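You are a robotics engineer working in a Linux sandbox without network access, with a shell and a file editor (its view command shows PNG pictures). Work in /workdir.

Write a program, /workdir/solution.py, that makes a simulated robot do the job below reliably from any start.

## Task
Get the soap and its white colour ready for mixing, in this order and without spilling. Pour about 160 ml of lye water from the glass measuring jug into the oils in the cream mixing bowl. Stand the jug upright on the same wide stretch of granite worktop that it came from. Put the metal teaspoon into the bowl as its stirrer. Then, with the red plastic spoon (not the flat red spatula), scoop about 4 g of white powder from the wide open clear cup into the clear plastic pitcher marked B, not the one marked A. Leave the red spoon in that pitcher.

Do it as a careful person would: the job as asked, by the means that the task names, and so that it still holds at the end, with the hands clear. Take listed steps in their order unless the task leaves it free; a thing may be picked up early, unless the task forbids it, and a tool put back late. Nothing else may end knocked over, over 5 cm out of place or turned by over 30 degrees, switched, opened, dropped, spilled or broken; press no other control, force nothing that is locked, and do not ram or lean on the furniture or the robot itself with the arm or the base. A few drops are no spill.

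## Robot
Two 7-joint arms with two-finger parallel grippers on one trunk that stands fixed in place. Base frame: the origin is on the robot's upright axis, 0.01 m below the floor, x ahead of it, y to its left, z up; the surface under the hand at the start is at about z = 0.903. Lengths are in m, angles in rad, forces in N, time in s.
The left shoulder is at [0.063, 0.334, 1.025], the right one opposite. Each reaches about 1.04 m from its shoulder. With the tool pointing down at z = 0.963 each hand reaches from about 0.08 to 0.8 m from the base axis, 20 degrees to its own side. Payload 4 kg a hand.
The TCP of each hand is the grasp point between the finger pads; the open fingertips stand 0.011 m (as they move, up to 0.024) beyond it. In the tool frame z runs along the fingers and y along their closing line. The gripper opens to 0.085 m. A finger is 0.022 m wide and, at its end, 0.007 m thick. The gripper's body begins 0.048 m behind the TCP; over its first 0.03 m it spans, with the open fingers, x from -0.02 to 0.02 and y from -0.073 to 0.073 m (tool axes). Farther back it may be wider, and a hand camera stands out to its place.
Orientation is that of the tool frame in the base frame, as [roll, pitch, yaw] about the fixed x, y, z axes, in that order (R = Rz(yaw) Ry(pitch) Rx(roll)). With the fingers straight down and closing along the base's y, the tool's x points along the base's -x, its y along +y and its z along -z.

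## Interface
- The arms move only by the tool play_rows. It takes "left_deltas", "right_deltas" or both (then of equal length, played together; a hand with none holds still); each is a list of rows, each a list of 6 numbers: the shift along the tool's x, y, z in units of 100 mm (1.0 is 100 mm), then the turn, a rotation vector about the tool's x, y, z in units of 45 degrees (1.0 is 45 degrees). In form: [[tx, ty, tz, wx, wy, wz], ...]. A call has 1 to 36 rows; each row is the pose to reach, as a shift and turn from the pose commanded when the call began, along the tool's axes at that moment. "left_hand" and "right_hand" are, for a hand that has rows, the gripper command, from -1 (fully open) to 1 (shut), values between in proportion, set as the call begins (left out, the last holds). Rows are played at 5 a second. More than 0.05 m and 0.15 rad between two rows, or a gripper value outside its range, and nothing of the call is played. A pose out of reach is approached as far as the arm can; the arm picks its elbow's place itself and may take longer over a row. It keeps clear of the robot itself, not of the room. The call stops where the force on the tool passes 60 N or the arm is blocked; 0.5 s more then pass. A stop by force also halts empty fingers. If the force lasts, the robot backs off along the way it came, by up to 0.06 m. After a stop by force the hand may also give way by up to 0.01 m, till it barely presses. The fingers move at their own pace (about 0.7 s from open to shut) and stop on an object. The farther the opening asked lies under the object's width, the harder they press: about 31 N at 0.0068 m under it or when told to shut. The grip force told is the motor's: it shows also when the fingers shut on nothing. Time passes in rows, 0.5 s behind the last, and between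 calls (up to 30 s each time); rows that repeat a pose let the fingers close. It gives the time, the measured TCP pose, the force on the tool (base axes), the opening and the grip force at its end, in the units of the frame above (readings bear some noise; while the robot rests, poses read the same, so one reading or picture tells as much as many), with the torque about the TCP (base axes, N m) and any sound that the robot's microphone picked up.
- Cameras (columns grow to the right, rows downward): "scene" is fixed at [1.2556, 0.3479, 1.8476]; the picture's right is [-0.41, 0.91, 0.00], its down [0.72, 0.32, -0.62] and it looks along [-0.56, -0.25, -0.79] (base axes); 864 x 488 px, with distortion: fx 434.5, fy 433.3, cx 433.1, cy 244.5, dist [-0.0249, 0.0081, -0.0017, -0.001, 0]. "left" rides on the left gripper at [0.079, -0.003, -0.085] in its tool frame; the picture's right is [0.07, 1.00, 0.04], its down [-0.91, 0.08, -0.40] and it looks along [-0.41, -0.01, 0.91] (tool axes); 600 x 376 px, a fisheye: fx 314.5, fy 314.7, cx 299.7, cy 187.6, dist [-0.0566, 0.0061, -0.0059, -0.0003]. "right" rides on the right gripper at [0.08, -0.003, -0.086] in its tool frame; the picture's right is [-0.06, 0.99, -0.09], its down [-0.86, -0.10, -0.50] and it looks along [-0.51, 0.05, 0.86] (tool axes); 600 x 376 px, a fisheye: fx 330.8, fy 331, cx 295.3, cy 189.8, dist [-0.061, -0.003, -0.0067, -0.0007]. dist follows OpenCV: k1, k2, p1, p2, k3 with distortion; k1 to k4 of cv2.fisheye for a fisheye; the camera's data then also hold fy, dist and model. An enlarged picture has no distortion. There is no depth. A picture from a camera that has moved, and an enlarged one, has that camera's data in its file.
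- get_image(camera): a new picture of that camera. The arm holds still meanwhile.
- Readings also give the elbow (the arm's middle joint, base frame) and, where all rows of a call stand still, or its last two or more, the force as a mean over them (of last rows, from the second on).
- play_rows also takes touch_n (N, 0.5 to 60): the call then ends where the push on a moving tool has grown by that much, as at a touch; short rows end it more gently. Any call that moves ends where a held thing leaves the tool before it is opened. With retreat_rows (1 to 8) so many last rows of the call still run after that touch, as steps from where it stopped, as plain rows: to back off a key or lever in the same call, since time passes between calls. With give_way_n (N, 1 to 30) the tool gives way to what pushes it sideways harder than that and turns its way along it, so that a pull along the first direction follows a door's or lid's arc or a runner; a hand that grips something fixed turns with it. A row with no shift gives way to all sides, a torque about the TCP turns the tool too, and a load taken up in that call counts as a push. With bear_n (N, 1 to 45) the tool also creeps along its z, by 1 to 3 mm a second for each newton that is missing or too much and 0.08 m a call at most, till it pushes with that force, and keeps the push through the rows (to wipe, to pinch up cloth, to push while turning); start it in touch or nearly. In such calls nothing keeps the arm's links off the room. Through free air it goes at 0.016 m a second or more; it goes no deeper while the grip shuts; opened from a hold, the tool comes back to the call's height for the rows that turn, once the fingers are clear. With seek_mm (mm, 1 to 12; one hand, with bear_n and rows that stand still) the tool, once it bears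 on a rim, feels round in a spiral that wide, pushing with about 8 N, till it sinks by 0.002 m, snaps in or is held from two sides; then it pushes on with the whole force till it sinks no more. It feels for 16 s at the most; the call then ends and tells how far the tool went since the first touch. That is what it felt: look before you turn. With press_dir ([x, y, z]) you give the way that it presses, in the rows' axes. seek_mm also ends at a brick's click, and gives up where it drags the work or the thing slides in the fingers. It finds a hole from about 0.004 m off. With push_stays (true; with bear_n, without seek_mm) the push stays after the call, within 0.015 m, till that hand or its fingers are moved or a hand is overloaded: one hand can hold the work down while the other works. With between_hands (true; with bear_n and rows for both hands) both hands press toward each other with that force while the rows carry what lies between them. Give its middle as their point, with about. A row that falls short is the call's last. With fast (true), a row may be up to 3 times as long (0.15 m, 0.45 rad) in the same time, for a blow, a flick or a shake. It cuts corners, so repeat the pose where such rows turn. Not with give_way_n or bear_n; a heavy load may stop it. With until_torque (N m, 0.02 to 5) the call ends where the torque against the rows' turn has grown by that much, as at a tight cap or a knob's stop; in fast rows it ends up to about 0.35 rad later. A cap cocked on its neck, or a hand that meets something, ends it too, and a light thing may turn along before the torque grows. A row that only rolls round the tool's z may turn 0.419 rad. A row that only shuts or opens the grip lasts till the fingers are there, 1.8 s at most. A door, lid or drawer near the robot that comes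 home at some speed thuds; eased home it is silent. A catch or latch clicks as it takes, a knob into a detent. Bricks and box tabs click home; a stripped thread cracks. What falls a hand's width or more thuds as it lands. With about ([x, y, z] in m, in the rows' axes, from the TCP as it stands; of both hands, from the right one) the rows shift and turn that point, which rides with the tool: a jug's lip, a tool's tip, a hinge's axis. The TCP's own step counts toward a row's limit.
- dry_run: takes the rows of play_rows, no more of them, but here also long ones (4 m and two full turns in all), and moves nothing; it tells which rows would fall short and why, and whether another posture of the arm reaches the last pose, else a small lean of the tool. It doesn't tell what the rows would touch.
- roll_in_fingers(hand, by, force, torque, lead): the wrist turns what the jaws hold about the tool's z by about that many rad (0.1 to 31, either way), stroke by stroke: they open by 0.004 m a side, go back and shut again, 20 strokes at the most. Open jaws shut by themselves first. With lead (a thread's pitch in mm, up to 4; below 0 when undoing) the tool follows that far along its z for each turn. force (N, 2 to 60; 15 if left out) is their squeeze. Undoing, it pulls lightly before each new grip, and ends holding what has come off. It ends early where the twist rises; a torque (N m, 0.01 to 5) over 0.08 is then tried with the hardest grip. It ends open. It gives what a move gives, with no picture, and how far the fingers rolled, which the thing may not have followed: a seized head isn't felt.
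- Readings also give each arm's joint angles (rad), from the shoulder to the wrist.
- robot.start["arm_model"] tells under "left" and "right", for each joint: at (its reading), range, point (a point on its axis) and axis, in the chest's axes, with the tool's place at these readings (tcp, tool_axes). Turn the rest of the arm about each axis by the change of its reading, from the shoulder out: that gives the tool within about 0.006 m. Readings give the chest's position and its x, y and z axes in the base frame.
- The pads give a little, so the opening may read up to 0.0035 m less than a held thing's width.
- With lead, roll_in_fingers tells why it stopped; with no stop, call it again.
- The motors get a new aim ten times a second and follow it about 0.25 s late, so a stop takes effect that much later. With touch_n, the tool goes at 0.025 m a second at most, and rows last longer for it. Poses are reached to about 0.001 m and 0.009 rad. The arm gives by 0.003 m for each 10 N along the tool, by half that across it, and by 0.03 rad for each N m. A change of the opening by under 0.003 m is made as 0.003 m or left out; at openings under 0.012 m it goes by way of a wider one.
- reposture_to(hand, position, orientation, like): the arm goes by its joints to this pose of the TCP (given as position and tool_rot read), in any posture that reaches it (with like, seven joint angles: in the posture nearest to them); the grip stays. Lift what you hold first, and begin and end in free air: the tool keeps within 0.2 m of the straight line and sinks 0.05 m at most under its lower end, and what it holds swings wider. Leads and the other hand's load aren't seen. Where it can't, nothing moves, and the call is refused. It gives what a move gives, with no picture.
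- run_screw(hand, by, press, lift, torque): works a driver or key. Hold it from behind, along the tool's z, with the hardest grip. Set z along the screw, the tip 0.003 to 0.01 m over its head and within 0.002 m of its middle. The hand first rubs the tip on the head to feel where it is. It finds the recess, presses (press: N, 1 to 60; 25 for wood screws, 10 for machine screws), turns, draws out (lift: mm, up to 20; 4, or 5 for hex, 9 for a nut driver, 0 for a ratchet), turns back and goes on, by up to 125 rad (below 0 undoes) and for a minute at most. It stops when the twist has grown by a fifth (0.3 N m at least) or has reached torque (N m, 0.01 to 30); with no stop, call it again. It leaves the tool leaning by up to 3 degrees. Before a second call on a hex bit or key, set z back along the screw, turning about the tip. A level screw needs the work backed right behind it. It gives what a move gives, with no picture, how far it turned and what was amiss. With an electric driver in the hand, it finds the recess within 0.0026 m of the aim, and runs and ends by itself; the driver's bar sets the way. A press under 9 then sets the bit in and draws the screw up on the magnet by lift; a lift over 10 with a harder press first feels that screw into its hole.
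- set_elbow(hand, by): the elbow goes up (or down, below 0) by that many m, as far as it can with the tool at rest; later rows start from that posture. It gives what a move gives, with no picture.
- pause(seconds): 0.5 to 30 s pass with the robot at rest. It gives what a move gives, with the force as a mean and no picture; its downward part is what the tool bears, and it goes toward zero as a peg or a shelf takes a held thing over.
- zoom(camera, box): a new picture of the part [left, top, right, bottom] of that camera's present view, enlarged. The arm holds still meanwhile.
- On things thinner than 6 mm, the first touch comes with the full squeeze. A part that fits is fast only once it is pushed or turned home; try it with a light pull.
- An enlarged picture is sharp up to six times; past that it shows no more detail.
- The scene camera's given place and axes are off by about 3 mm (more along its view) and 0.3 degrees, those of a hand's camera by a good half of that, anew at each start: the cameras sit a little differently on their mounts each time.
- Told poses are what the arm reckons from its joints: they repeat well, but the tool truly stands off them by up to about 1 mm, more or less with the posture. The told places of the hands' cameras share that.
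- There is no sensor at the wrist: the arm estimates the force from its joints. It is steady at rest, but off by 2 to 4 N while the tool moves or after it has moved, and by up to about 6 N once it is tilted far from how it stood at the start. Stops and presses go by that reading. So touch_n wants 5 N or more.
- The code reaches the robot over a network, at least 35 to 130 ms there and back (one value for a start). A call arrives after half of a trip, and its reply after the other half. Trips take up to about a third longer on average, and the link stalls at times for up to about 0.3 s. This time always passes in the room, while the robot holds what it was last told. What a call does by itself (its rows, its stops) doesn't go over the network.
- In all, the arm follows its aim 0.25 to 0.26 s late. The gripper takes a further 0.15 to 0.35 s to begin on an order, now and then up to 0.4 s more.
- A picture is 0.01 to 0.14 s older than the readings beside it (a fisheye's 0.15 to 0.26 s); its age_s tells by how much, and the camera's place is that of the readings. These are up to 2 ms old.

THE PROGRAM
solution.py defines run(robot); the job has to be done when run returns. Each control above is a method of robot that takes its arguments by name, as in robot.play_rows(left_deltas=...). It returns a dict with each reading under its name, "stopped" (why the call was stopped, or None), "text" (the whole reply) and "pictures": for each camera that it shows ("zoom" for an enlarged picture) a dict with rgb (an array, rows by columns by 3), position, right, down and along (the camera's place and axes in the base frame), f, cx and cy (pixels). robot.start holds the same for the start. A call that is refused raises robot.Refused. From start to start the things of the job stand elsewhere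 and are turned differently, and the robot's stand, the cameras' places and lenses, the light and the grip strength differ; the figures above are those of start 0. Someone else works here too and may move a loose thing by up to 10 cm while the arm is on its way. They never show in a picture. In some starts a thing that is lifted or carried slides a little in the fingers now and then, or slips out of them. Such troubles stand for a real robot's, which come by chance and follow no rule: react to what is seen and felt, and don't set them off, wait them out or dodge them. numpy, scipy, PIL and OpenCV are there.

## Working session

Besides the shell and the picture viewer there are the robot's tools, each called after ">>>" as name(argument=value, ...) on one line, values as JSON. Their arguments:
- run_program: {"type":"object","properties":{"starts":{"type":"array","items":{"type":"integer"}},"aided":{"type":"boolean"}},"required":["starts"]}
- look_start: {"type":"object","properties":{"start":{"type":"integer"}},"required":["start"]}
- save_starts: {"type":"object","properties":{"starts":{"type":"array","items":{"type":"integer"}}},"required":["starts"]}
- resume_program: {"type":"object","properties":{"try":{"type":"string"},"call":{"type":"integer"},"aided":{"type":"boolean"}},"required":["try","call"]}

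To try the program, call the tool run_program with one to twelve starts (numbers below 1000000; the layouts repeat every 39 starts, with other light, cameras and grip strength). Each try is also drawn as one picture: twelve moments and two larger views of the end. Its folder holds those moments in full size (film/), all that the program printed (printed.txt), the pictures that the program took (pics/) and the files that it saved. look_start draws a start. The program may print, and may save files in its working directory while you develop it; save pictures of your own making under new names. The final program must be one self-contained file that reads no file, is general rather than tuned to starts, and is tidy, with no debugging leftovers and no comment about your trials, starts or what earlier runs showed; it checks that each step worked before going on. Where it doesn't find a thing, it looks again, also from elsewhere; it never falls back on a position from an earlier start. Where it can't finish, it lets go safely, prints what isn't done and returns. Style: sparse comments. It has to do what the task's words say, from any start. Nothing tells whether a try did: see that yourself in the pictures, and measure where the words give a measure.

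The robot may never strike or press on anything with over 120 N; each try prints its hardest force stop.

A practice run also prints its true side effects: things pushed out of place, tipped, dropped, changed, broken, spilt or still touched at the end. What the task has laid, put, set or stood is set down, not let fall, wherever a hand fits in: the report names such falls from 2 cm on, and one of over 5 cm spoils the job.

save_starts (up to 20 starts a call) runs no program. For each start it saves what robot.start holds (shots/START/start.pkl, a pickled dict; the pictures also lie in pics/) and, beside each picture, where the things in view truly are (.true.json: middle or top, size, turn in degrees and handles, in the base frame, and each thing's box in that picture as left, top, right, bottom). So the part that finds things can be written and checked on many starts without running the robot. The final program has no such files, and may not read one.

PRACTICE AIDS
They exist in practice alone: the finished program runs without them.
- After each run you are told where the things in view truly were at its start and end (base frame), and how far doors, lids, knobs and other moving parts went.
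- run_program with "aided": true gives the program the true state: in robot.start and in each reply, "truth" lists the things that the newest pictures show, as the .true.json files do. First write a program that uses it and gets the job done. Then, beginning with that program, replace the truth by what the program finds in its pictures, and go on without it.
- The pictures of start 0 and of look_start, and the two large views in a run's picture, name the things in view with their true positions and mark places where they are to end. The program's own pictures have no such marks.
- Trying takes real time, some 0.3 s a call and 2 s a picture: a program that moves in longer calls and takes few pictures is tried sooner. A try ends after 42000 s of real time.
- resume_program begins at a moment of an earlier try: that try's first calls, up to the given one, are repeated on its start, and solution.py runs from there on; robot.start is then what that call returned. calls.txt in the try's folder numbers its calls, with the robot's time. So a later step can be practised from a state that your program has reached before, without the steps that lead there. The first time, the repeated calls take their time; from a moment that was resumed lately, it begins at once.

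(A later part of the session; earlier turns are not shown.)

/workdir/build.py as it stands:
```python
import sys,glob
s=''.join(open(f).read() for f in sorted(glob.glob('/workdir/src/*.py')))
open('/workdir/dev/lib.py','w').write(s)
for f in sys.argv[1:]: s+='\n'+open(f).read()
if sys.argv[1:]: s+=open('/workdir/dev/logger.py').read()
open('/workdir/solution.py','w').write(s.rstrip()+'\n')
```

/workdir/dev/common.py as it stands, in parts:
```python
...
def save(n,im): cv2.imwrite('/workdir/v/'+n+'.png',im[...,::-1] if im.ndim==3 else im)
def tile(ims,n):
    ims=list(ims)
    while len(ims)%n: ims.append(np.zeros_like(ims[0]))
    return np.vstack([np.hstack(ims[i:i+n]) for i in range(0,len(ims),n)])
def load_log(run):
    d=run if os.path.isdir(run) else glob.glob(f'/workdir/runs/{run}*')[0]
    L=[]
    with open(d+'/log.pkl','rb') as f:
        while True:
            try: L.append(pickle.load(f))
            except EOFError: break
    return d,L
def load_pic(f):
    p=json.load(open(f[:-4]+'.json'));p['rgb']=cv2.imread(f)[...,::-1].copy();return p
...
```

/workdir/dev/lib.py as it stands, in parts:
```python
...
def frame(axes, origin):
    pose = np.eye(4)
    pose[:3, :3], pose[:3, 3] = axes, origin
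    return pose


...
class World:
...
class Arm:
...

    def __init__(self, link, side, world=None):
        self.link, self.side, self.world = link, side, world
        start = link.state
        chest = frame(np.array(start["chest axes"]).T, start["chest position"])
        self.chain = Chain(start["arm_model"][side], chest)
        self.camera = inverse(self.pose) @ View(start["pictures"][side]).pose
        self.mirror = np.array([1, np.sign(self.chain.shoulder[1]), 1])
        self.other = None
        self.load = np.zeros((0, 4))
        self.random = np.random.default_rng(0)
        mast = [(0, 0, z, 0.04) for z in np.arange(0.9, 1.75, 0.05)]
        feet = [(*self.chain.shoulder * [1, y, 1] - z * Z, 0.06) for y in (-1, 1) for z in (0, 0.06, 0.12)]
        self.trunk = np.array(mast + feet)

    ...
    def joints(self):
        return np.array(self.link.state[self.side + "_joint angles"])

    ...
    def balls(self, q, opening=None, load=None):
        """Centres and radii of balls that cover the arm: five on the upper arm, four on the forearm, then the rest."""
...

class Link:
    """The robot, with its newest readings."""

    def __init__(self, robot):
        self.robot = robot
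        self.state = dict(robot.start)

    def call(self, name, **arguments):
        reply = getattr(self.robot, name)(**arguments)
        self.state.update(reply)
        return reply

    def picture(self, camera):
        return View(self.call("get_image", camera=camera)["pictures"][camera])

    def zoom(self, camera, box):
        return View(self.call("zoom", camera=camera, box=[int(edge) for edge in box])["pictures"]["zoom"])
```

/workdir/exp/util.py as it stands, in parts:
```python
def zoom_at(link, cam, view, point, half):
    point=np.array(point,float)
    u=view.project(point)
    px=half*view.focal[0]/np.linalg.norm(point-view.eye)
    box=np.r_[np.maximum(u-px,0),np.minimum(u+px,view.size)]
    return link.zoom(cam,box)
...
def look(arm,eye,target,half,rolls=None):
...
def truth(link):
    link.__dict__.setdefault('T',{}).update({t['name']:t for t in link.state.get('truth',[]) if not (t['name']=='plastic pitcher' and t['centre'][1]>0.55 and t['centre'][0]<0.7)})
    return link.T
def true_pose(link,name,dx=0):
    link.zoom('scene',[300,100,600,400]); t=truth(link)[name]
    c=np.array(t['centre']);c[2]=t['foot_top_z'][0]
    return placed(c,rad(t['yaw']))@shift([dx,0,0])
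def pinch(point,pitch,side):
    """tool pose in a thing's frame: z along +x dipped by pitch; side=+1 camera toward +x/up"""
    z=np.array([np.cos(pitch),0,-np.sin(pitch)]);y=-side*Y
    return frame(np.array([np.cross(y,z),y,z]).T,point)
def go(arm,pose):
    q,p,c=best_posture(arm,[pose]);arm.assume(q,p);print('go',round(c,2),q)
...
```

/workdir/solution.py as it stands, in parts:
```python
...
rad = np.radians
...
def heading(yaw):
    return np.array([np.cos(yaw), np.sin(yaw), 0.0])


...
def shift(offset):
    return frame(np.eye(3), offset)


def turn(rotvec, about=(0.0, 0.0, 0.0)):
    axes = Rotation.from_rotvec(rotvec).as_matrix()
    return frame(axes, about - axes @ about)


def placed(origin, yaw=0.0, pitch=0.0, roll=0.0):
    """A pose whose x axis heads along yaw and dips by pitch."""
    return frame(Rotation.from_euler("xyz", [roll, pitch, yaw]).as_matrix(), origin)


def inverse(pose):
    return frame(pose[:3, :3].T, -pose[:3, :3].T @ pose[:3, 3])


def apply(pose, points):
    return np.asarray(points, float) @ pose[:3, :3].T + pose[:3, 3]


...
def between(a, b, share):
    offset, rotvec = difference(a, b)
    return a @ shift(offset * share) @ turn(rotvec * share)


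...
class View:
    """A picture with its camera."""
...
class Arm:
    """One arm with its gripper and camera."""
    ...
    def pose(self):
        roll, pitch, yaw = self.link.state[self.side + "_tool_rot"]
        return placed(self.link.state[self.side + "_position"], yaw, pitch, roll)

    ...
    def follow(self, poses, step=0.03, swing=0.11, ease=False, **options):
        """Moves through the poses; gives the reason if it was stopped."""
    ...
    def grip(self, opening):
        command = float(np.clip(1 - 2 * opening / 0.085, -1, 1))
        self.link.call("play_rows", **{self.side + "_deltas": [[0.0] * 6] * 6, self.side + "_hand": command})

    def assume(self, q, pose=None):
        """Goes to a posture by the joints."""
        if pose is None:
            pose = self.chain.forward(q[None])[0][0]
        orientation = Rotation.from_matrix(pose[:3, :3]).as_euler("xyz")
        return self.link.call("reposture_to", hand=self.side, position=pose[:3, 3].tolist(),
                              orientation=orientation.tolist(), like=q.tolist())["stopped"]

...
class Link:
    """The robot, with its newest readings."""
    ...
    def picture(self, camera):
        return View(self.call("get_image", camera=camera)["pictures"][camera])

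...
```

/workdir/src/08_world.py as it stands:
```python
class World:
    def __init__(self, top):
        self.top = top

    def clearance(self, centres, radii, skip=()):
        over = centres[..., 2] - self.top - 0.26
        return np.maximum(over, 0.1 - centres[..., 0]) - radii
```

View /workdir/v/a.png

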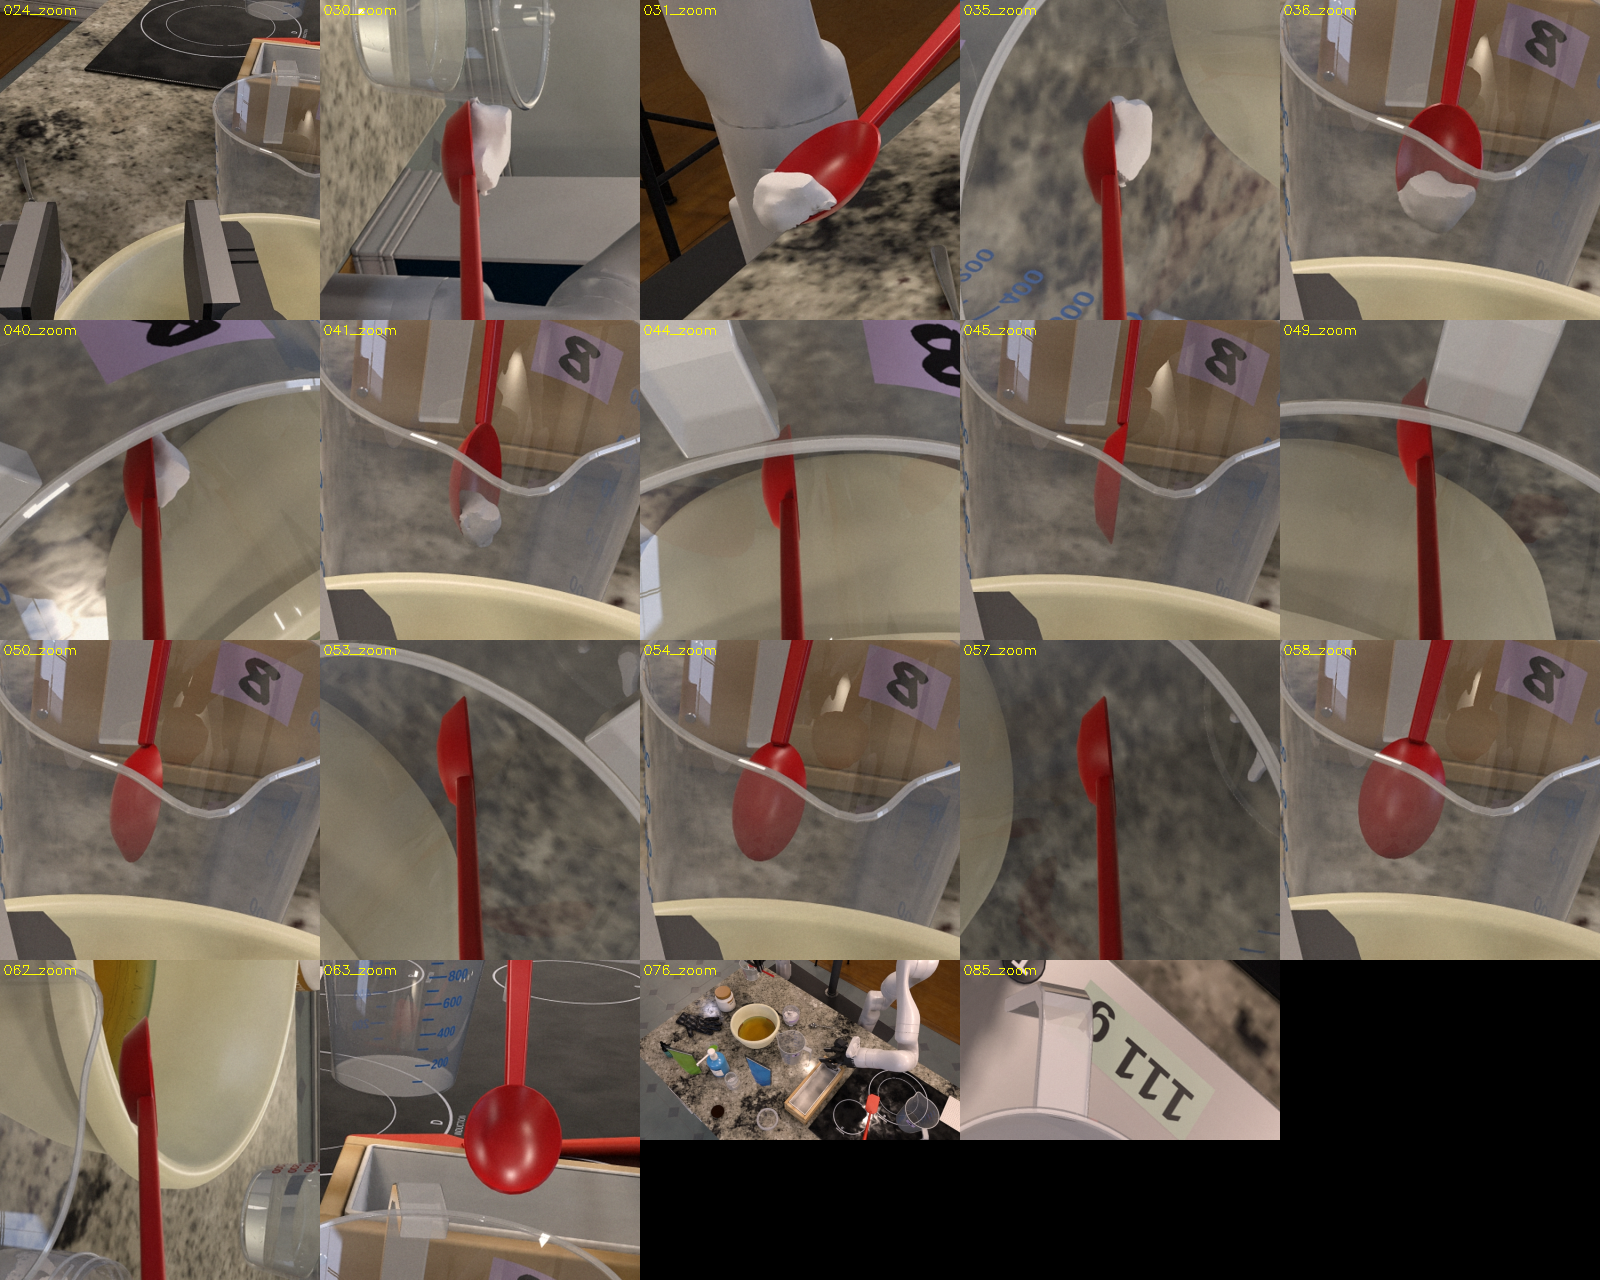

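```bash
cd /workdir
cat > exp/e9.py <<'EOF'
LIMIT=2500
def run(robot):
    link=Link(robot);L,R=Arm(link,'left'),Arm(link,'right');T=truth(link)
    N='plastic spoon'
    sc=View(robot.start['pictures']['scene'])
    C=true_pose(link,'clear powder cup');c=C[:3,3];P=true_pose(link,'plastic pitcher',0.0115)
    S=true_pose(link,N);S[2,3]=c[2]
    gp=pinch([-0.098,0,0.108],rad(35),1)
    K=placed([0.85,0.755,c[2]+0.0195],rad(40))
    def read(): zoom_at(link,'scene',sc,[0.76,0.75,c[2]+0.02],0.05)
    go(L,P@gp@shift(-0.08*Z));L.grip(0.045);L.follow([P@gp],step=0.015);L.grip(0)
    L.follow([shift(0.16*Z)@P@gp,shift(0.17*Z)@between(P@gp,K@gp,0.5),shift(0.1*Z)@K@gp,shift(0.02*Z)@K@gp],step=0.03,ease=True);L.follow([K@gp],step=0.006)
    L.grip(0.045);L.follow([K@gp@shift(-0.08*Z),shift(0.1*Z)@K@gp@shift(-0.2*Z)]);read()
    g0=pinch([0,0,0.0242],rad(90),-1)
    go(R,shift(0.08*Z)@S@g0);R.grip(0.03);R.follow([S@g0],step=0.01,ease=True);R.grip(0)
    H=placed([0.36,-0.16,c[2]+0.2],rad(-90),rad(15))
    R.follow([shift(0.2*Z)@S@g0,H@g0],ease=True);assert R.opening>0.004
    gh=pinch([-0.088,0,0.002],rad(-2.5),1)@turn(Z*rad(-90))
    g=pinch([-0.1845,0,-0.002],0,1)@turn(Z*rad(-90))
    def at(o,yaw,x,z,pitch,roll=0): return placed(o+x*heading(yaw)/1000+z*Z/1000,yaw,rad(pitch),rad(roll))@g
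    go(L,H@gh@shift(-0.06*Z));L.grip(0.03);L.follow([H@gh],step=0.015,ease=True);L.grip(0);R.grip(0.03);R.follow([H@g0@shift(-0.05*Z)]);R.grip(0.085)
    L.follow([H@gh@shift(-0.3*Z)])
    look(R,c+[0.001,0,0.33],c+0.04*Z,0.06)
    look(R,c+[0.05,-0.25,0.28],c+0.04*Z,0.06,rolls=[0,np.pi])
    rv=look(R,c+[0.23,-0.08,0.29],c+0.1*Z,0.1,rolls=[0,np.pi])
    def snap(half=0.04):
        b=apply(L.pose@inverse(g),[-0.018,0,0.004]);zoom_at(link,'left',link.picture('left'),b,half)
        b=apply(at(c,y,20,100,20)@inverse(g),[-0.018,0,0.004])
        zoom_at(link,'right',rv,b,half);zoom_at(link,'scene',sc,b,half)
    y=rad(-95);p=K[:3,3];yp=rad(35)
    L.follow([at(c,y,20,160,25)]);q0=L.joints
    for n,(dz,dx,dy) in enumerate([(0,0,0),(-3,-5,14),(-6,-5,-14),(-9,-20,0),(-9,-25,8)]):
        o=c+dy/1000*heading(y+np.pi/2);back=abs(dy)*0.4
        if n==0: L.follow([at(c,y,20,100,20)],step=0.02,ease=True);snap()
        L.follow([at(c,y,0,100,40),at(o,y,0+dx*0.5,45,62-dx*0.3)],step=0.02)
        L.follow([at(o,y,*w) for w in [(15+dx,16+dz,62-dx*0.3),(22+dx*0.3-back,18+dz,56),(26-back,26+dz,50),(27-back,40,39),(27-back,62,25)]]+[at(c,y,20,100,20)],step=0.008,swing=0.04,ease=True);snap()
        print(n,'inhand',apply(g@inverse(L.pose),truth(link)[N]['centre']),truth(link)['clear powder cup']['centre'],L.force)
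        way=[at(c,y,20,190,25),at(np.array([0.58,0.05,c[2]]),rad(-60),0,210,25),at(np.array([0.8,0.35,c[2]]),rad(-5),0,250,25),at(p,yp,20,170,25),at(p,yp,25,110,35)]
        L.follow(way,step=0.03,swing=0.1,ease=True)
        zoom_at(link,'left',link.picture('left'),apply(L.pose@inverse(g),[-0.018,0,0.004]),0.04)
        L.follow([at(p,yp,25,110,35,-120),way[-1]],swing=0.13);read()
        L.follow(way[::-1],step=0.04,swing=0.13);L.assume(q0)
    print('ok')
EOF
python3 build.py exp/util.py exp/e9.py; python3 dev/fake.py 26 | grep -v inh
```

```text
go 0.37 [-0.682   0.4379  0.0041  1.7718 -0.8666  1.4789  2.3002]
go 0.22 [ 0.5765 -0.1745  0.016   2.201   0.0031  1.1152  2.7192]
go 0.55 [ 0.152   0.2442  0.008   2.202  -1.54    1.3134  0.8554]
look 0.14 [ 0.5764  0.1485  0.005   1.6328 -0.4849  1.16    1.1488] [0. 0. 0. 0. 0. 0. 0.] [0. 0.] 0.0
look 0.35 [ 0.3612  0.1434  0.0061  1.5481 -0.3127  1.3658 -1.696 ] [0. 0. 0. 0. 0. 0. 0.] [0. 0.] 0.0
look 100.38 [ 0.4805  0.9149  0.0043  0.2241 -0.4135  2.2192 -1.0489] [0. 0. 0. 0. 0. 0. 0.] [0.     0.0001] 0.0
ok
```

```bash
cd /workdir && python3 - <<'EOF'
s=open('/workdir/exp/e9.py').read()
a="""    look(R,c+[0.001,0,0.33],c+0.04*Z,0.06)
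    look(R,c+[0.05,-0.25,0.28],c+0.04*Z,0.06,rolls=[0,np.pi])
"""
s=s.replace(a,'').replace("    g0=pinch(",a+"    g0=pinch(").replace("[0.23,-0.08,0.29]","[0.17,-0.18,0.29]")
open('/workdir/exp/e9.py','w').write(s)
EOF
python3 build.py exp/util.py exp/e9.py; python3 dev/fake.py 26 | grep -v inh
```

```text
go 0.37 [-0.682   0.4379  0.0041  1.7718 -0.8666  1.4789  2.3002]
look 0.18 [ 0.5655  0.5812  0.0012  0.9949 -0.4343  1.8307  1.9954] [0. 0. 0. 0. 0. 0. 0.] [0. 0.] 0.0
look 0.3 [-0.249   0.533   0.0048  1.904  -1.0303  1.677   2.5089] [0. 0. 0. 0. 0. 0. 0.] [0. 0.] 0.0
go 0.36 [ 0.5765 -0.1745  0.016   2.201   0.0031  1.1152  2.7192]
go 0.55 [ 0.152   0.2442  0.008   2.202  -1.54    1.3134  0.8554]
look 0.41 [ 0.3548  0.5011  0.0015  1.0096 -0.4064  1.7468 -1.2369] [0. 0. 0. 0. 0. 0. 0.] [0. 0.] 0.0
ok
```

>>> run_program(starts=[26,65], aided=true)

```text
start 26: the program ran to its end; ended at 17 s after 8 calls; force stops 0; side effects: pitcher was pushed out of place; pitcher is still touched; picture: runs/021_start26/film.png
truly, at the start (base frame, m): glass measuring jug middle [0.287, -0.375, 0.939], turned 73.0 degrees; mixing bowl middle [0.553, -0.001, 0.947], turned -176.0 degrees; teaspoon middle [0.282, 0.191, 0.894], turned -49.0 degrees; plastic spoon middle [0.237, -0.218, 0.889], turned 8.0 degrees; clear powder cup middle [0.364, 0.047, 0.925], turned 16.0 degrees; plastic pitcher middle [0.513, 0.214, 0.955], turned -73.0 degrees; tub lid middle [0.54, -0.271, 0.993], turned -122.0 degrees; shea butter tub middle [0.54, -0.271, 0.942], turned -122.0 degrees; blue mica pouch middle [0.7, 0.2, 0.987], turned -75.0 degrees
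truly, at the end (base frame, m): glass measuring jug middle [0.287, -0.375, 0.939], turned 73.0 degrees; mixing bowl middle [0.553, -0.001, 0.947], turned -176.0 degrees; teaspoon middle [0.282, 0.191, 0.894], turned -49.0 degrees; plastic spoon middle [0.237, -0.218, 0.889], turned 8.0 degrees; clear powder cup middle [0.364, 0.047, 0.925], turned 16.0 degrees; plastic pitcher middle [0.827, 0.738, 0.981], turned 40.0 degrees; kitchen scale tare button middle [0.751, 0.692, 0.905], slid to -0.0 (shut 0.0, open 0.002); kitchen scale middle [0.831, 0.751, 0.896], turned -86.0 degrees; hob power key middle [0.665, 0.735, 0.892], slid to -0.0 (shut 0.0, open 0.001); front right zone key middle [0.662, 0.778, 0.892], slid to -0.0 (shut 0.0, open 0.001); back right zone key middle [0.659, 0.817, 0.892], slid to -0.0 (shut 0.0, open 0.001); front left zone key middle [0.656, 0.856, 0.892], slid to -0.0 (shut 0.0, open 0.001); back left zone key middle [0.653, 0.895, 0.892], slid to -0.0 (shut 0.0, open 0.001); tub lid middle [0.54, -0.271, 0.993], turned -122.0 degrees; hob minus key middle [0.65, 0.944, 0.892], slid to -0.0 (shut 0.0, open 0.001); measure key middle [0.831, 0.996, 0.913], slid to -0.0 (shut 0.0, open 0.001)
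truly, parts that move: hob power key slides from 0 (shut) to 1 (open) mm: -0 at the start, -0 to -0 on the way, -0 at the end; washing-up liquid pump slides from 0 (shut) to 13 (open) mm: -0 at the start, -0 to -0 on the way, -0 at the end; kitchen scale tare button slides from 0 (shut) to 2 (open) mm: -0 at the start, -0 to -0 on the way, -0 at the end; front right zone key slides from 0 (shut) to 1 (open) mm: -0 at the start, -0 to -0 on the way, -0 at the end; back right zone key slides from 0 (shut) to 1 (open) mm: -0 at the start, -0 to -0 on the way, -0 at the end; front left zone key slides from 0 (shut) to 1 (open) mm: -0 at the start, -0 to -0 on the way, -0 at the end; back left zone key slides from 0 (shut) to 1 (open) mm: -0 at the start, -0 to -0 on the way, -0 at the end; hob minus key slides from 0 (shut) to 1 (open) mm: -0 at the start, -0 to -0 on the way, -0 at the end
real 26 s | <run_path>.Trouble: the left arm fell short

start 65: the program ran to its end; ended at 233 s after 105 calls; force stops 0; side effects: pitcher was pushed out of place; spoon is still touched; picture: runs/021_start65/film.png
truly, at the start (base frame, m): glass measuring jug middle [0.287, -0.375, 0.939], turned 73.0 degrees; mixing bowl middle [0.553, -0.001, 0.947], turned -176.0 degrees; teaspoon middle [0.282, 0.191, 0.894], turned -49.0 degrees; plastic spoon middle [0.237, -0.218, 0.889], turned 8.0 degrees; clear powder cup middle [0.364, 0.047, 0.925], turned 16.0 degrees; plastic pitcher middle [0.513, 0.214, 0.955], turned -73.0 degrees; tub lid middle [0.54, -0.271, 0.993], turned -122.0 degrees; shea butter tub middle [0.54, -0.271, 0.942], turned -122.0 degrees; blue mica pouch middle [0.7, 0.2, 0.987], turned -75.0 degrees; wooden soap mould middle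 [0.574, 0.404, 0.931], turned -175.0 degrees
truly, at the end (base frame, m): glass measuring jug middle [0.287, -0.375, 0.939], turned 73.0 degrees; mixing bowl middle [0.553, -0.001, 0.947], turned -176.0 degrees; granite worktop top [0.587, -0.028, 0.887], turned -176.0 degrees; teaspoon middle [0.282, 0.191, 0.894], turned -49.0 degrees; plastic spoon middle [0.378, 0.116, 1.085], turned -87.0 degrees; clear powder cup middle [0.375, 0.049, 0.925], turned 16.0 degrees; plastic pitcher middle [0.841, 0.746, 0.973], turned 40.0 degrees; tub lid middle [0.54, -0.271, 0.993], turned -122.0 degrees; shea butter tub middle [0.54, -0.271, 0.942], turned -122.0 degrees; wooden soap mould middle [0.574, 0.404, 0.931], turned -175.0 degrees; blue mica pouch middle [0.7, 0.2, 0.987], turned -75.0 degrees; washing-up liquid pump middle [0.81, 0.023, 1.055], slid to -0.0 (shut 0.0, open 0.013); small mica pot middle [0.762, -0.09, 0.908], turned -125.0 degrees; washing-up liquid bottle middle [0.799, 0.022, 0.956], turned 95.0 degrees; black glove middle [0.727, -0.271, 0.897], turned -66.0 degrees; menthol jar middle [0.802, 0.121, 0.928], turned -162.0 degrees
truly, parts that move: hob power key slides from 0 (shut) to 1 (open) mm: -0 at the start, -0 to -0 on the way, -0 at the end; washing-up liquid pump slides from 0 (shut) to 13 (open) mm: -0 at the start, -0 to -0 on the way, -0 at the end; kitchen scale tare button slides from 0 (shut) to 2 (open) mm: -0 at the start, -0 to -0 on the way, -0 at the end; front right zone key slides from 0 (shut) to 1 (open) mm: -0 at the start, -0 to -0 on the way, -0 at the end; back right zone key slides from 0 (shut) to 1 (open) mm: -0 at the start, -0 to -0 on the way, -0 at the end; front left zone key slides from 0 (shut) to 1 (open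) mm: -0 at the start, -0 to -0 on the way, -0 at the end; back left zone key slides from 0 (shut) to 1 (open) mm: -0 at the start, -0 to -0 on the way, -0 at the end; hob minus key slides from 0 (shut) to 1 (open) mm: -0 at the start, -0 to -0 on the way, -0 at the end
real 452 s | ok
```

```bash
cd /workdir && cut -c1-170 runs/021_start65/out.txt | tail -7; cat > /tmp/t.py <<'EOF'
import sys;sys.path.insert(0,'/workdir/dev')
from common import *
fs=sorted(glob.glob('/workdir/runs/021_start65/pics/*zoom.png'))[3:]
def sq(f):
    im=load_pic(f)['rgb'];h,w=im.shape[:2]
    if w>h: im=im[:,(w-h)//2:(w+h)//2]
    return cv2.resize(im,(260,260),interpolation=cv2.INTER_AREA)
ims=[sq(f) for f in fs];print(len(ims))
save('a',tile([ims[1],ims[2],ims[5],ims[6],ims[0]]+ims[7:],5))
EOF
python3 /tmp/t.py; python3 -c "
import sys;sys.path.insert(0,'dev')
from common import *
d,L=load_log('021_start26')
print({k:v for k,v in L[-1][3].items() if k.startswith('left')})"
```

```text
look 0.43 [ 0.3156  0.5279  0.0016  0.9736 -0.4889  1.824  -1.1639] [ 0.0054 -0.0029  0.0084  0.0004 -0.0011 -0.      0.0049] [0.0005 0.0059] 8.0
0 inhand [-0.098  -0.0003 -0.0027] [0.364, 0.047, 0.925] [-1.2  2.7  1. ]
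1 inhand [-0.0979  0.0087 -0.0031] [0.374, 0.049, 0.925] [-0.5  0.4  0.9]
2 inhand [-0.0978  0.0081 -0.003 ] [0.374, 0.049, 0.925] [-0.7  0.9  0.1]
3 inhand [-0.0981  0.0084 -0.0025] [0.374, 0.049, 0.925] [-0.4  1.  -1.7]
4 inhand [-0.0985  0.0084 -0.0026] [0.375, 0.049, 0.925] [-1.5  0.9  0.2]
ok
32
{'left_position': [0.7743, 0.6929, 1.0516], 'left_tool_rot': [3.133, -1.014, 0.708], 'left_ft_force': [-1.9, -2.6, 14.1], 'left_moment': [0.56, -0.65, 0.16], 'left_opening': 0.0177, 'left_gripper_force': 74.5, 'left_joint angles': [0.019, 0.757, 0.716, 1.356, -0.661, 0.201, 0.169], 'left_elbow': [0.352, 0.332, 1.3282], "left joints allow a turn about the tool's z of": [4.363, -3.491]}
```

View /workdir/v/a.png

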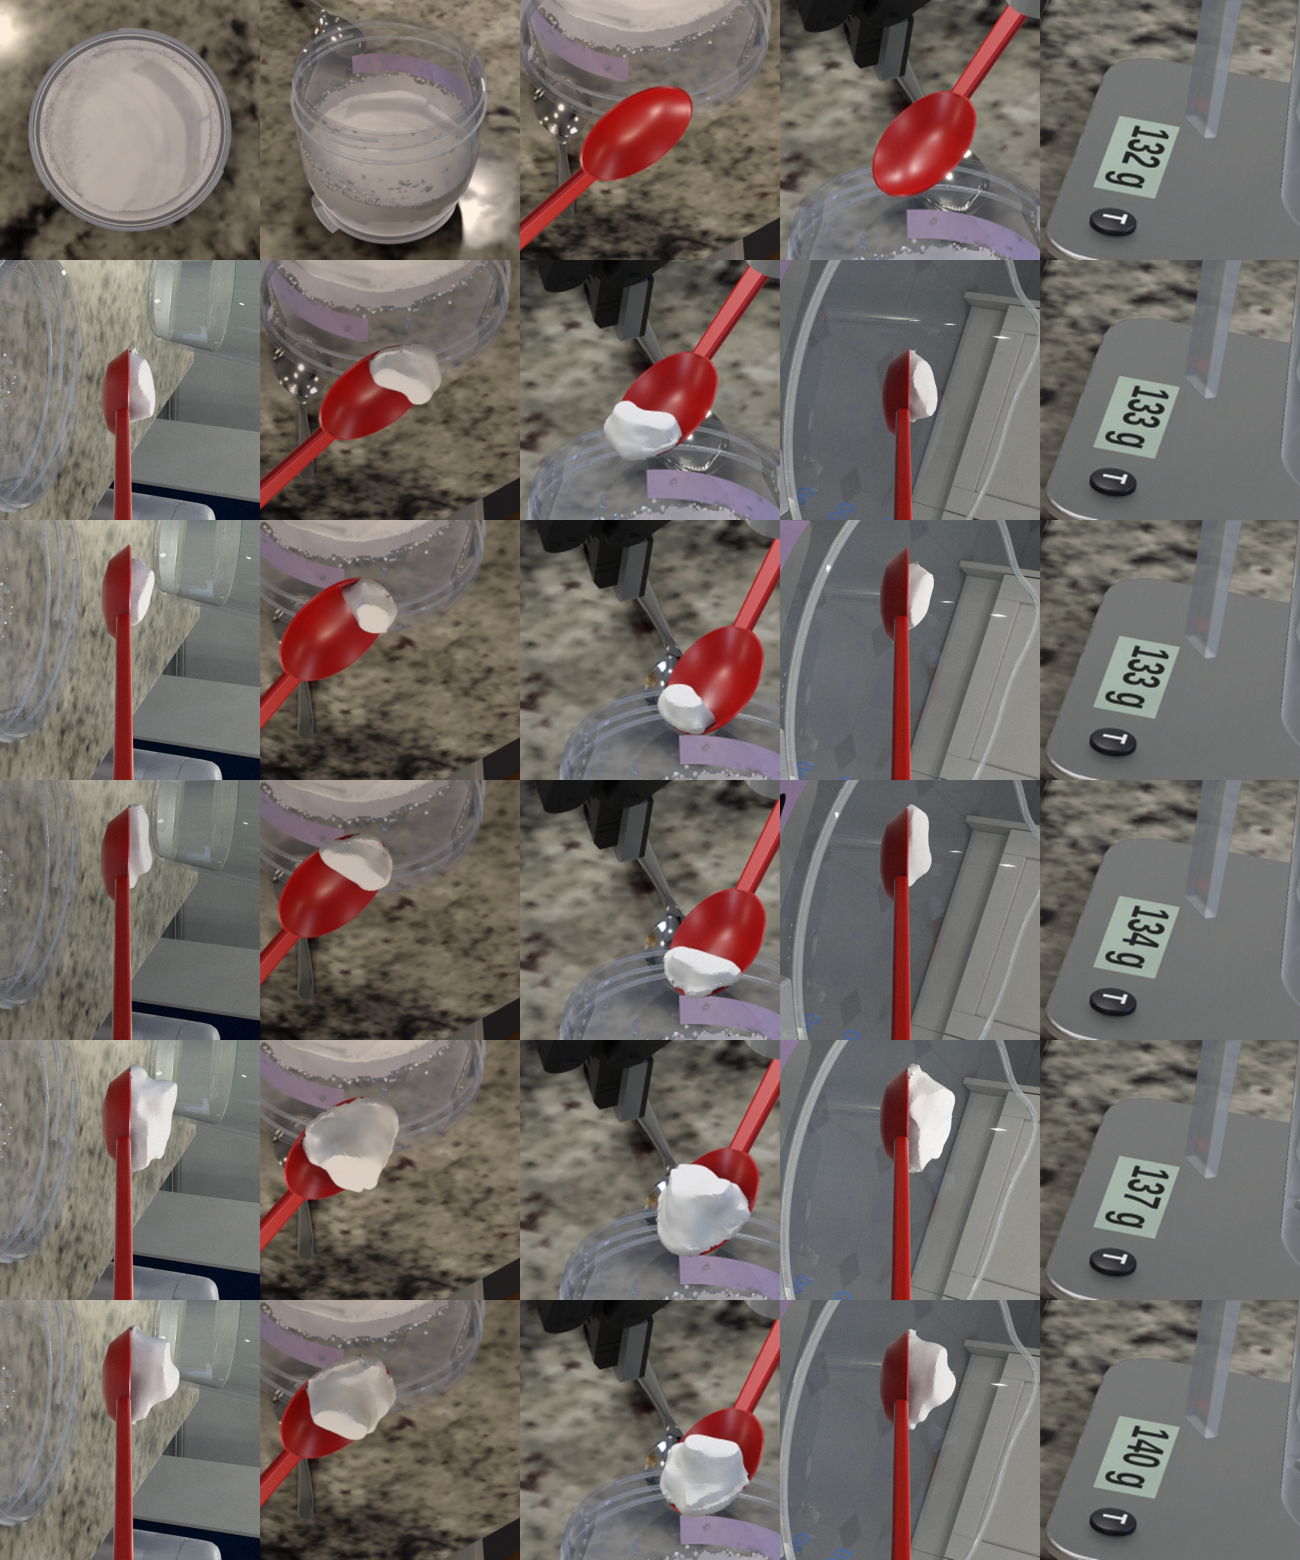

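```bash
cd /workdir
cat > src/05_view.py <<'EOF'


# ---------------------------------------------------------------- pictures

def blur(image, sigma):
    return cv2.GaussianBlur(image, (0, 0), sigma)


def grey(rgb):
    return rgb @ np.float32([0.3, 0.45, 0.25])


def shrink(mask, pixels):
    return cv2.erode(mask.astype(np.uint8), np.ones((2 * pixels + 1,) * 2, np.uint8)) > 0


class Picture:
    """A picture with its lens."""

    def __init__(self, data):
        self.rgb = np.ascontiguousarray(data["rgb"])
        self.size = np.array(self.rgb.shape[1::-1])
        axes = np.array([data["right"], data["down"], data["along"]], float).T
        self.pose = frame(Rotation.from_matrix(axes).as_matrix(), data["position"])
        self.focal = np.float32([data["f"], data.get("fy") or data["f"]])
        self.middle = np.float32([data["cx"], data["cy"]])
        self.dist = None if data.get("dist") is None else [float(k) for k in data["dist"]]
        self.fisheye = data.get("model") == "fisheye"

    def project(self, rays):
        x, y, z = np.moveaxis(np.float32(rays) @ np.float32(self.pose[:3, :3]), -1, 0)
        k = self.dist
        if self.fisheye:
            r = np.sqrt(x * x + y * y) + 1e-9
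            angle = np.minimum(np.arctan2(r, z), 1.3)
            s = angle * angle
            scale = np.where(angle > 1.1, 10, angle * (1 + s * (k[0] + s * (k[1] + s * (k[2] + s * k[3]))))) / r
            x, y = x * scale, y * scale
        else:
            x, y = x / np.maximum(z, 1e-4), y / np.maximum(z, 1e-4)
            if k is not None:
                s = np.minimum(x * x + y * y, 2.5)
                scale = 1 + s * (k[0] + s * (k[1] + s * k[4]))
                x, y = (x * scale + 2 * k[2] * x * y + k[3] * (s + 2 * x * x),
                        y * scale + k[2] * (s + 2 * y * y) + 2 * k[3] * x * y)
        return np.stack([x, y], axis=-1) * self.focal + self.middle


class View:
    """What a camera saw from one place: a whole picture and enlarged parts of it."""

    def __init__(self, camera, data, mounts):
        self.camera, self.mounts = camera, mounts
        self.whole = Picture(data)
        self.parts = []
        self.clear = np.ones(self.whole.rgb.shape[:2], np.uint8)

    @property
    def pose(self):
        error = self.mounts[self.camera]
        return self.whole.pose @ shift(error[:3]) @ turn(error[3:])

    @property
    def eye(self):
        return self.pose[:3, 3]

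    def rays(self, points):
        pose = self.pose
        return np.float32(points - pose[:3, 3]) @ np.float32(pose[:3, :3] @ self.whole.pose[:3, :3].T)

    def project(self, points):
        return self.whole.project(self.rays(points))

    def hide(self, centres, radii):
        """Marks what balls of the robot cover."""
        circle = np.array([heading(a)[:2] for a in np.arange(16) * np.pi / 8])
        for ray, radius in zip(centres - self.eye, radii):
            length = np.linalg.norm(ray)
            if length > radius + 0.005 and ray @ self.whole.pose[:3, 2] > 0.25 * length:
                across = np.linalg.svd(ray[None])[2][1:] * radius / np.sqrt(1 - (radius / length) ** 2)
                outline = self.whole.project(ray + circle @ across).clip(-2000, 2000)
                cv2.fillPoly(self.clear, [np.int32(outline)], 0)

    def sample(self, points, sharp=True):
        """Colours at a grid of points, and where they were seen at all."""
        rays = self.rays(points)
        pixels = self.whole.project(rays)
        seen = cv2.remap(self.clear, pixels, None, cv2.INTER_NEAREST) > 0
        rgb = cv2.remap(self.whole.rgb, pixels, None, cv2.INTER_LINEAR, borderMode=cv2.BORDER_REPLICATE)
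        for box, part in self.parts if sharp else ():
            rows, columns = np.nonzero(cv2.inRange(pixels, tuple(box[:2]), tuple(box[2:])))
            if len(rows):
                window = np.s_[rows.min():rows.max() + 1, columns.min():columns.max() + 1]
                rgb[window] = cv2.remap(part.rgb, part.project(rays[window]), None, cv2.INTER_LINEAR,
                                        dst=rgb[window].copy(), borderMode=cv2.BORDER_TRANSPARENT)
        return np.float32(rgb), seen


class Grid:
    """Square cells over a level rectangle; rows run along x and columns along y."""

    def __init__(self, low, high, cell):
        self.low, self.cell = np.array(low[:2], float), cell
        self.xy = np.stack(np.meshgrid(*(np.arange(low[i], high[i], cell) for i in (0, 1)), indexing="ij"), axis=-1)
        self.shape = self.xy.shape[:2]

    def at(self, z):
        return np.dstack([self.xy, np.broadcast_to(z, self.shape)])
EOF
cat > dev/data.py <<'EOF'
import sys;sys.path.insert(0,'/workdir/dev')
from common import *
from lib import *
import time
SURV=sorted(glob.glob('/workdir/runs/014_*'))+sorted(glob.glob('/workdir/runs/013_*'))
class Replay:
    def __init__(s,start): s.start=start
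def survey(run,upto=10**9):
    """link, views, truth of a logged run"""
    d,L=load_log(run)
    fs=[f for f in sorted(glob.glob(d+'/pics/*.png'),key=lambda f:int(os.path.basename(f).split('_')[0])) if '/000_' not in f]
    st=L[0][3];st['pictures']={c:load_pic(f'{d}/pics/000_{c}.png') for c in ('scene','left','right')}
    link=Link(Replay(st));T={};views=[link.view('scene',st['pictures']['scene'])];last={'scene':views[0]};views[0].n=0
    for n,name,kw,r in L:
        if n>upto: break
        for t in r.get('truth',[]):
            if t['name']=='plastic pitcher' and t['centre'][1]>0.42: t['name']='pitcher A'
            T.setdefault(t['name'],t)
        if n==0: continue
        link.state.update({k:v for k,v in r.items() if k!='pictures'})
        if name=='get_image':
            c=kw['camera'];last[c]=link.view(c,load_pic(fs.pop(0)));views.append(last[c]);last[c].n=n;last[c].state=dict(link.state)
        elif name=='zoom': last[kw['camera']].parts.append((kw['box'],Picture(load_pic(fs.pop(0)))))
    return link,views,T
def up(im):
    im=np.asarray(im)
    return np.ascontiguousarray(np.clip(im,0,255).astype(np.uint8)[::-1,::-1])
EOF
python3 - <<'EOF'
s=open('/workdir/src/10_arm.py').read()
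i=s.index('class Link:')
s=s[:i]+'''class Link:
    """The robot, with its newest readings."""

    def __init__(self, robot):
        self.robot = robot
        self.state = dict(robot.start)
        self.mounts = {camera: np.zeros(6) for camera in ("left", "right", "scene")}
        self.world = World()
        self.left, self.right = self.arms = Arm(self, "left"), Arm(self, "right")
        self.left.other, self.right.other = self.right, self.left

    def call(self, name, **arguments):
        reply = getattr(self.robot, name)(**arguments)
        self.state.update(reply)
        return reply

    def view(self, camera, data=None):
        view = View(camera, data or self.call("get_image", camera=camera)["pictures"][camera], self.mounts)
        for arm in self.arms:
            centres, radii = arm.balls(arm.joints[None], load=np.zeros((0, 4)))
            view.hide(centres[0], radii)
        return view

    def zoom(self, view, box):
        box = [int(edge) for edge in np.clip(box, 0, np.tile(view.whole.size, 2))]
        if min(box[2] - box[0], box[3] - box[1]) > 20:
            view.parts.append((box, Picture(self.call("zoom", camera=view.camera, box=box)["pictures"]["zoom"])))
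'''
s=s.replace("def __init__(self, link, side, world=None):\n        self.link, self.side, self.world = link, side, world","def __init__(self, link, side):\n        self.link, self.side, self.world = link, side, link.world").replace("View(start[","Picture(start[")
open('/workdir/src/10_arm.py','w').write(s)
s=open('/workdir/src/08_world.py').read().replace("top):","top=0.91):")
open('/workdir/src/08_world.py','w').write(s)
EOF
python3 build.py; cat > /tmp/t.py <<'EOF'
import sys;sys.path.insert(0,'/workdir/dev')
from data import *
link,V,T=survey(SURV[0]);z=T['mixing bowl']['foot_top_z'][0]
G=Grid([0.05,-0.7],[1.0,0.7],0.0027);ims=[];t=time.time()
for v in V:
    rgb,seen=v.sample(G.at(z));ims.append(up(rgb*(0.35+0.65*seen[...,None])+(~seen[...,None])*np.array([0,0,60])))
print(time.time()-t)
save('a',tile(ims,3))
EOF
python3 /tmp/t.py
```

```text
0.16808485984802246
```

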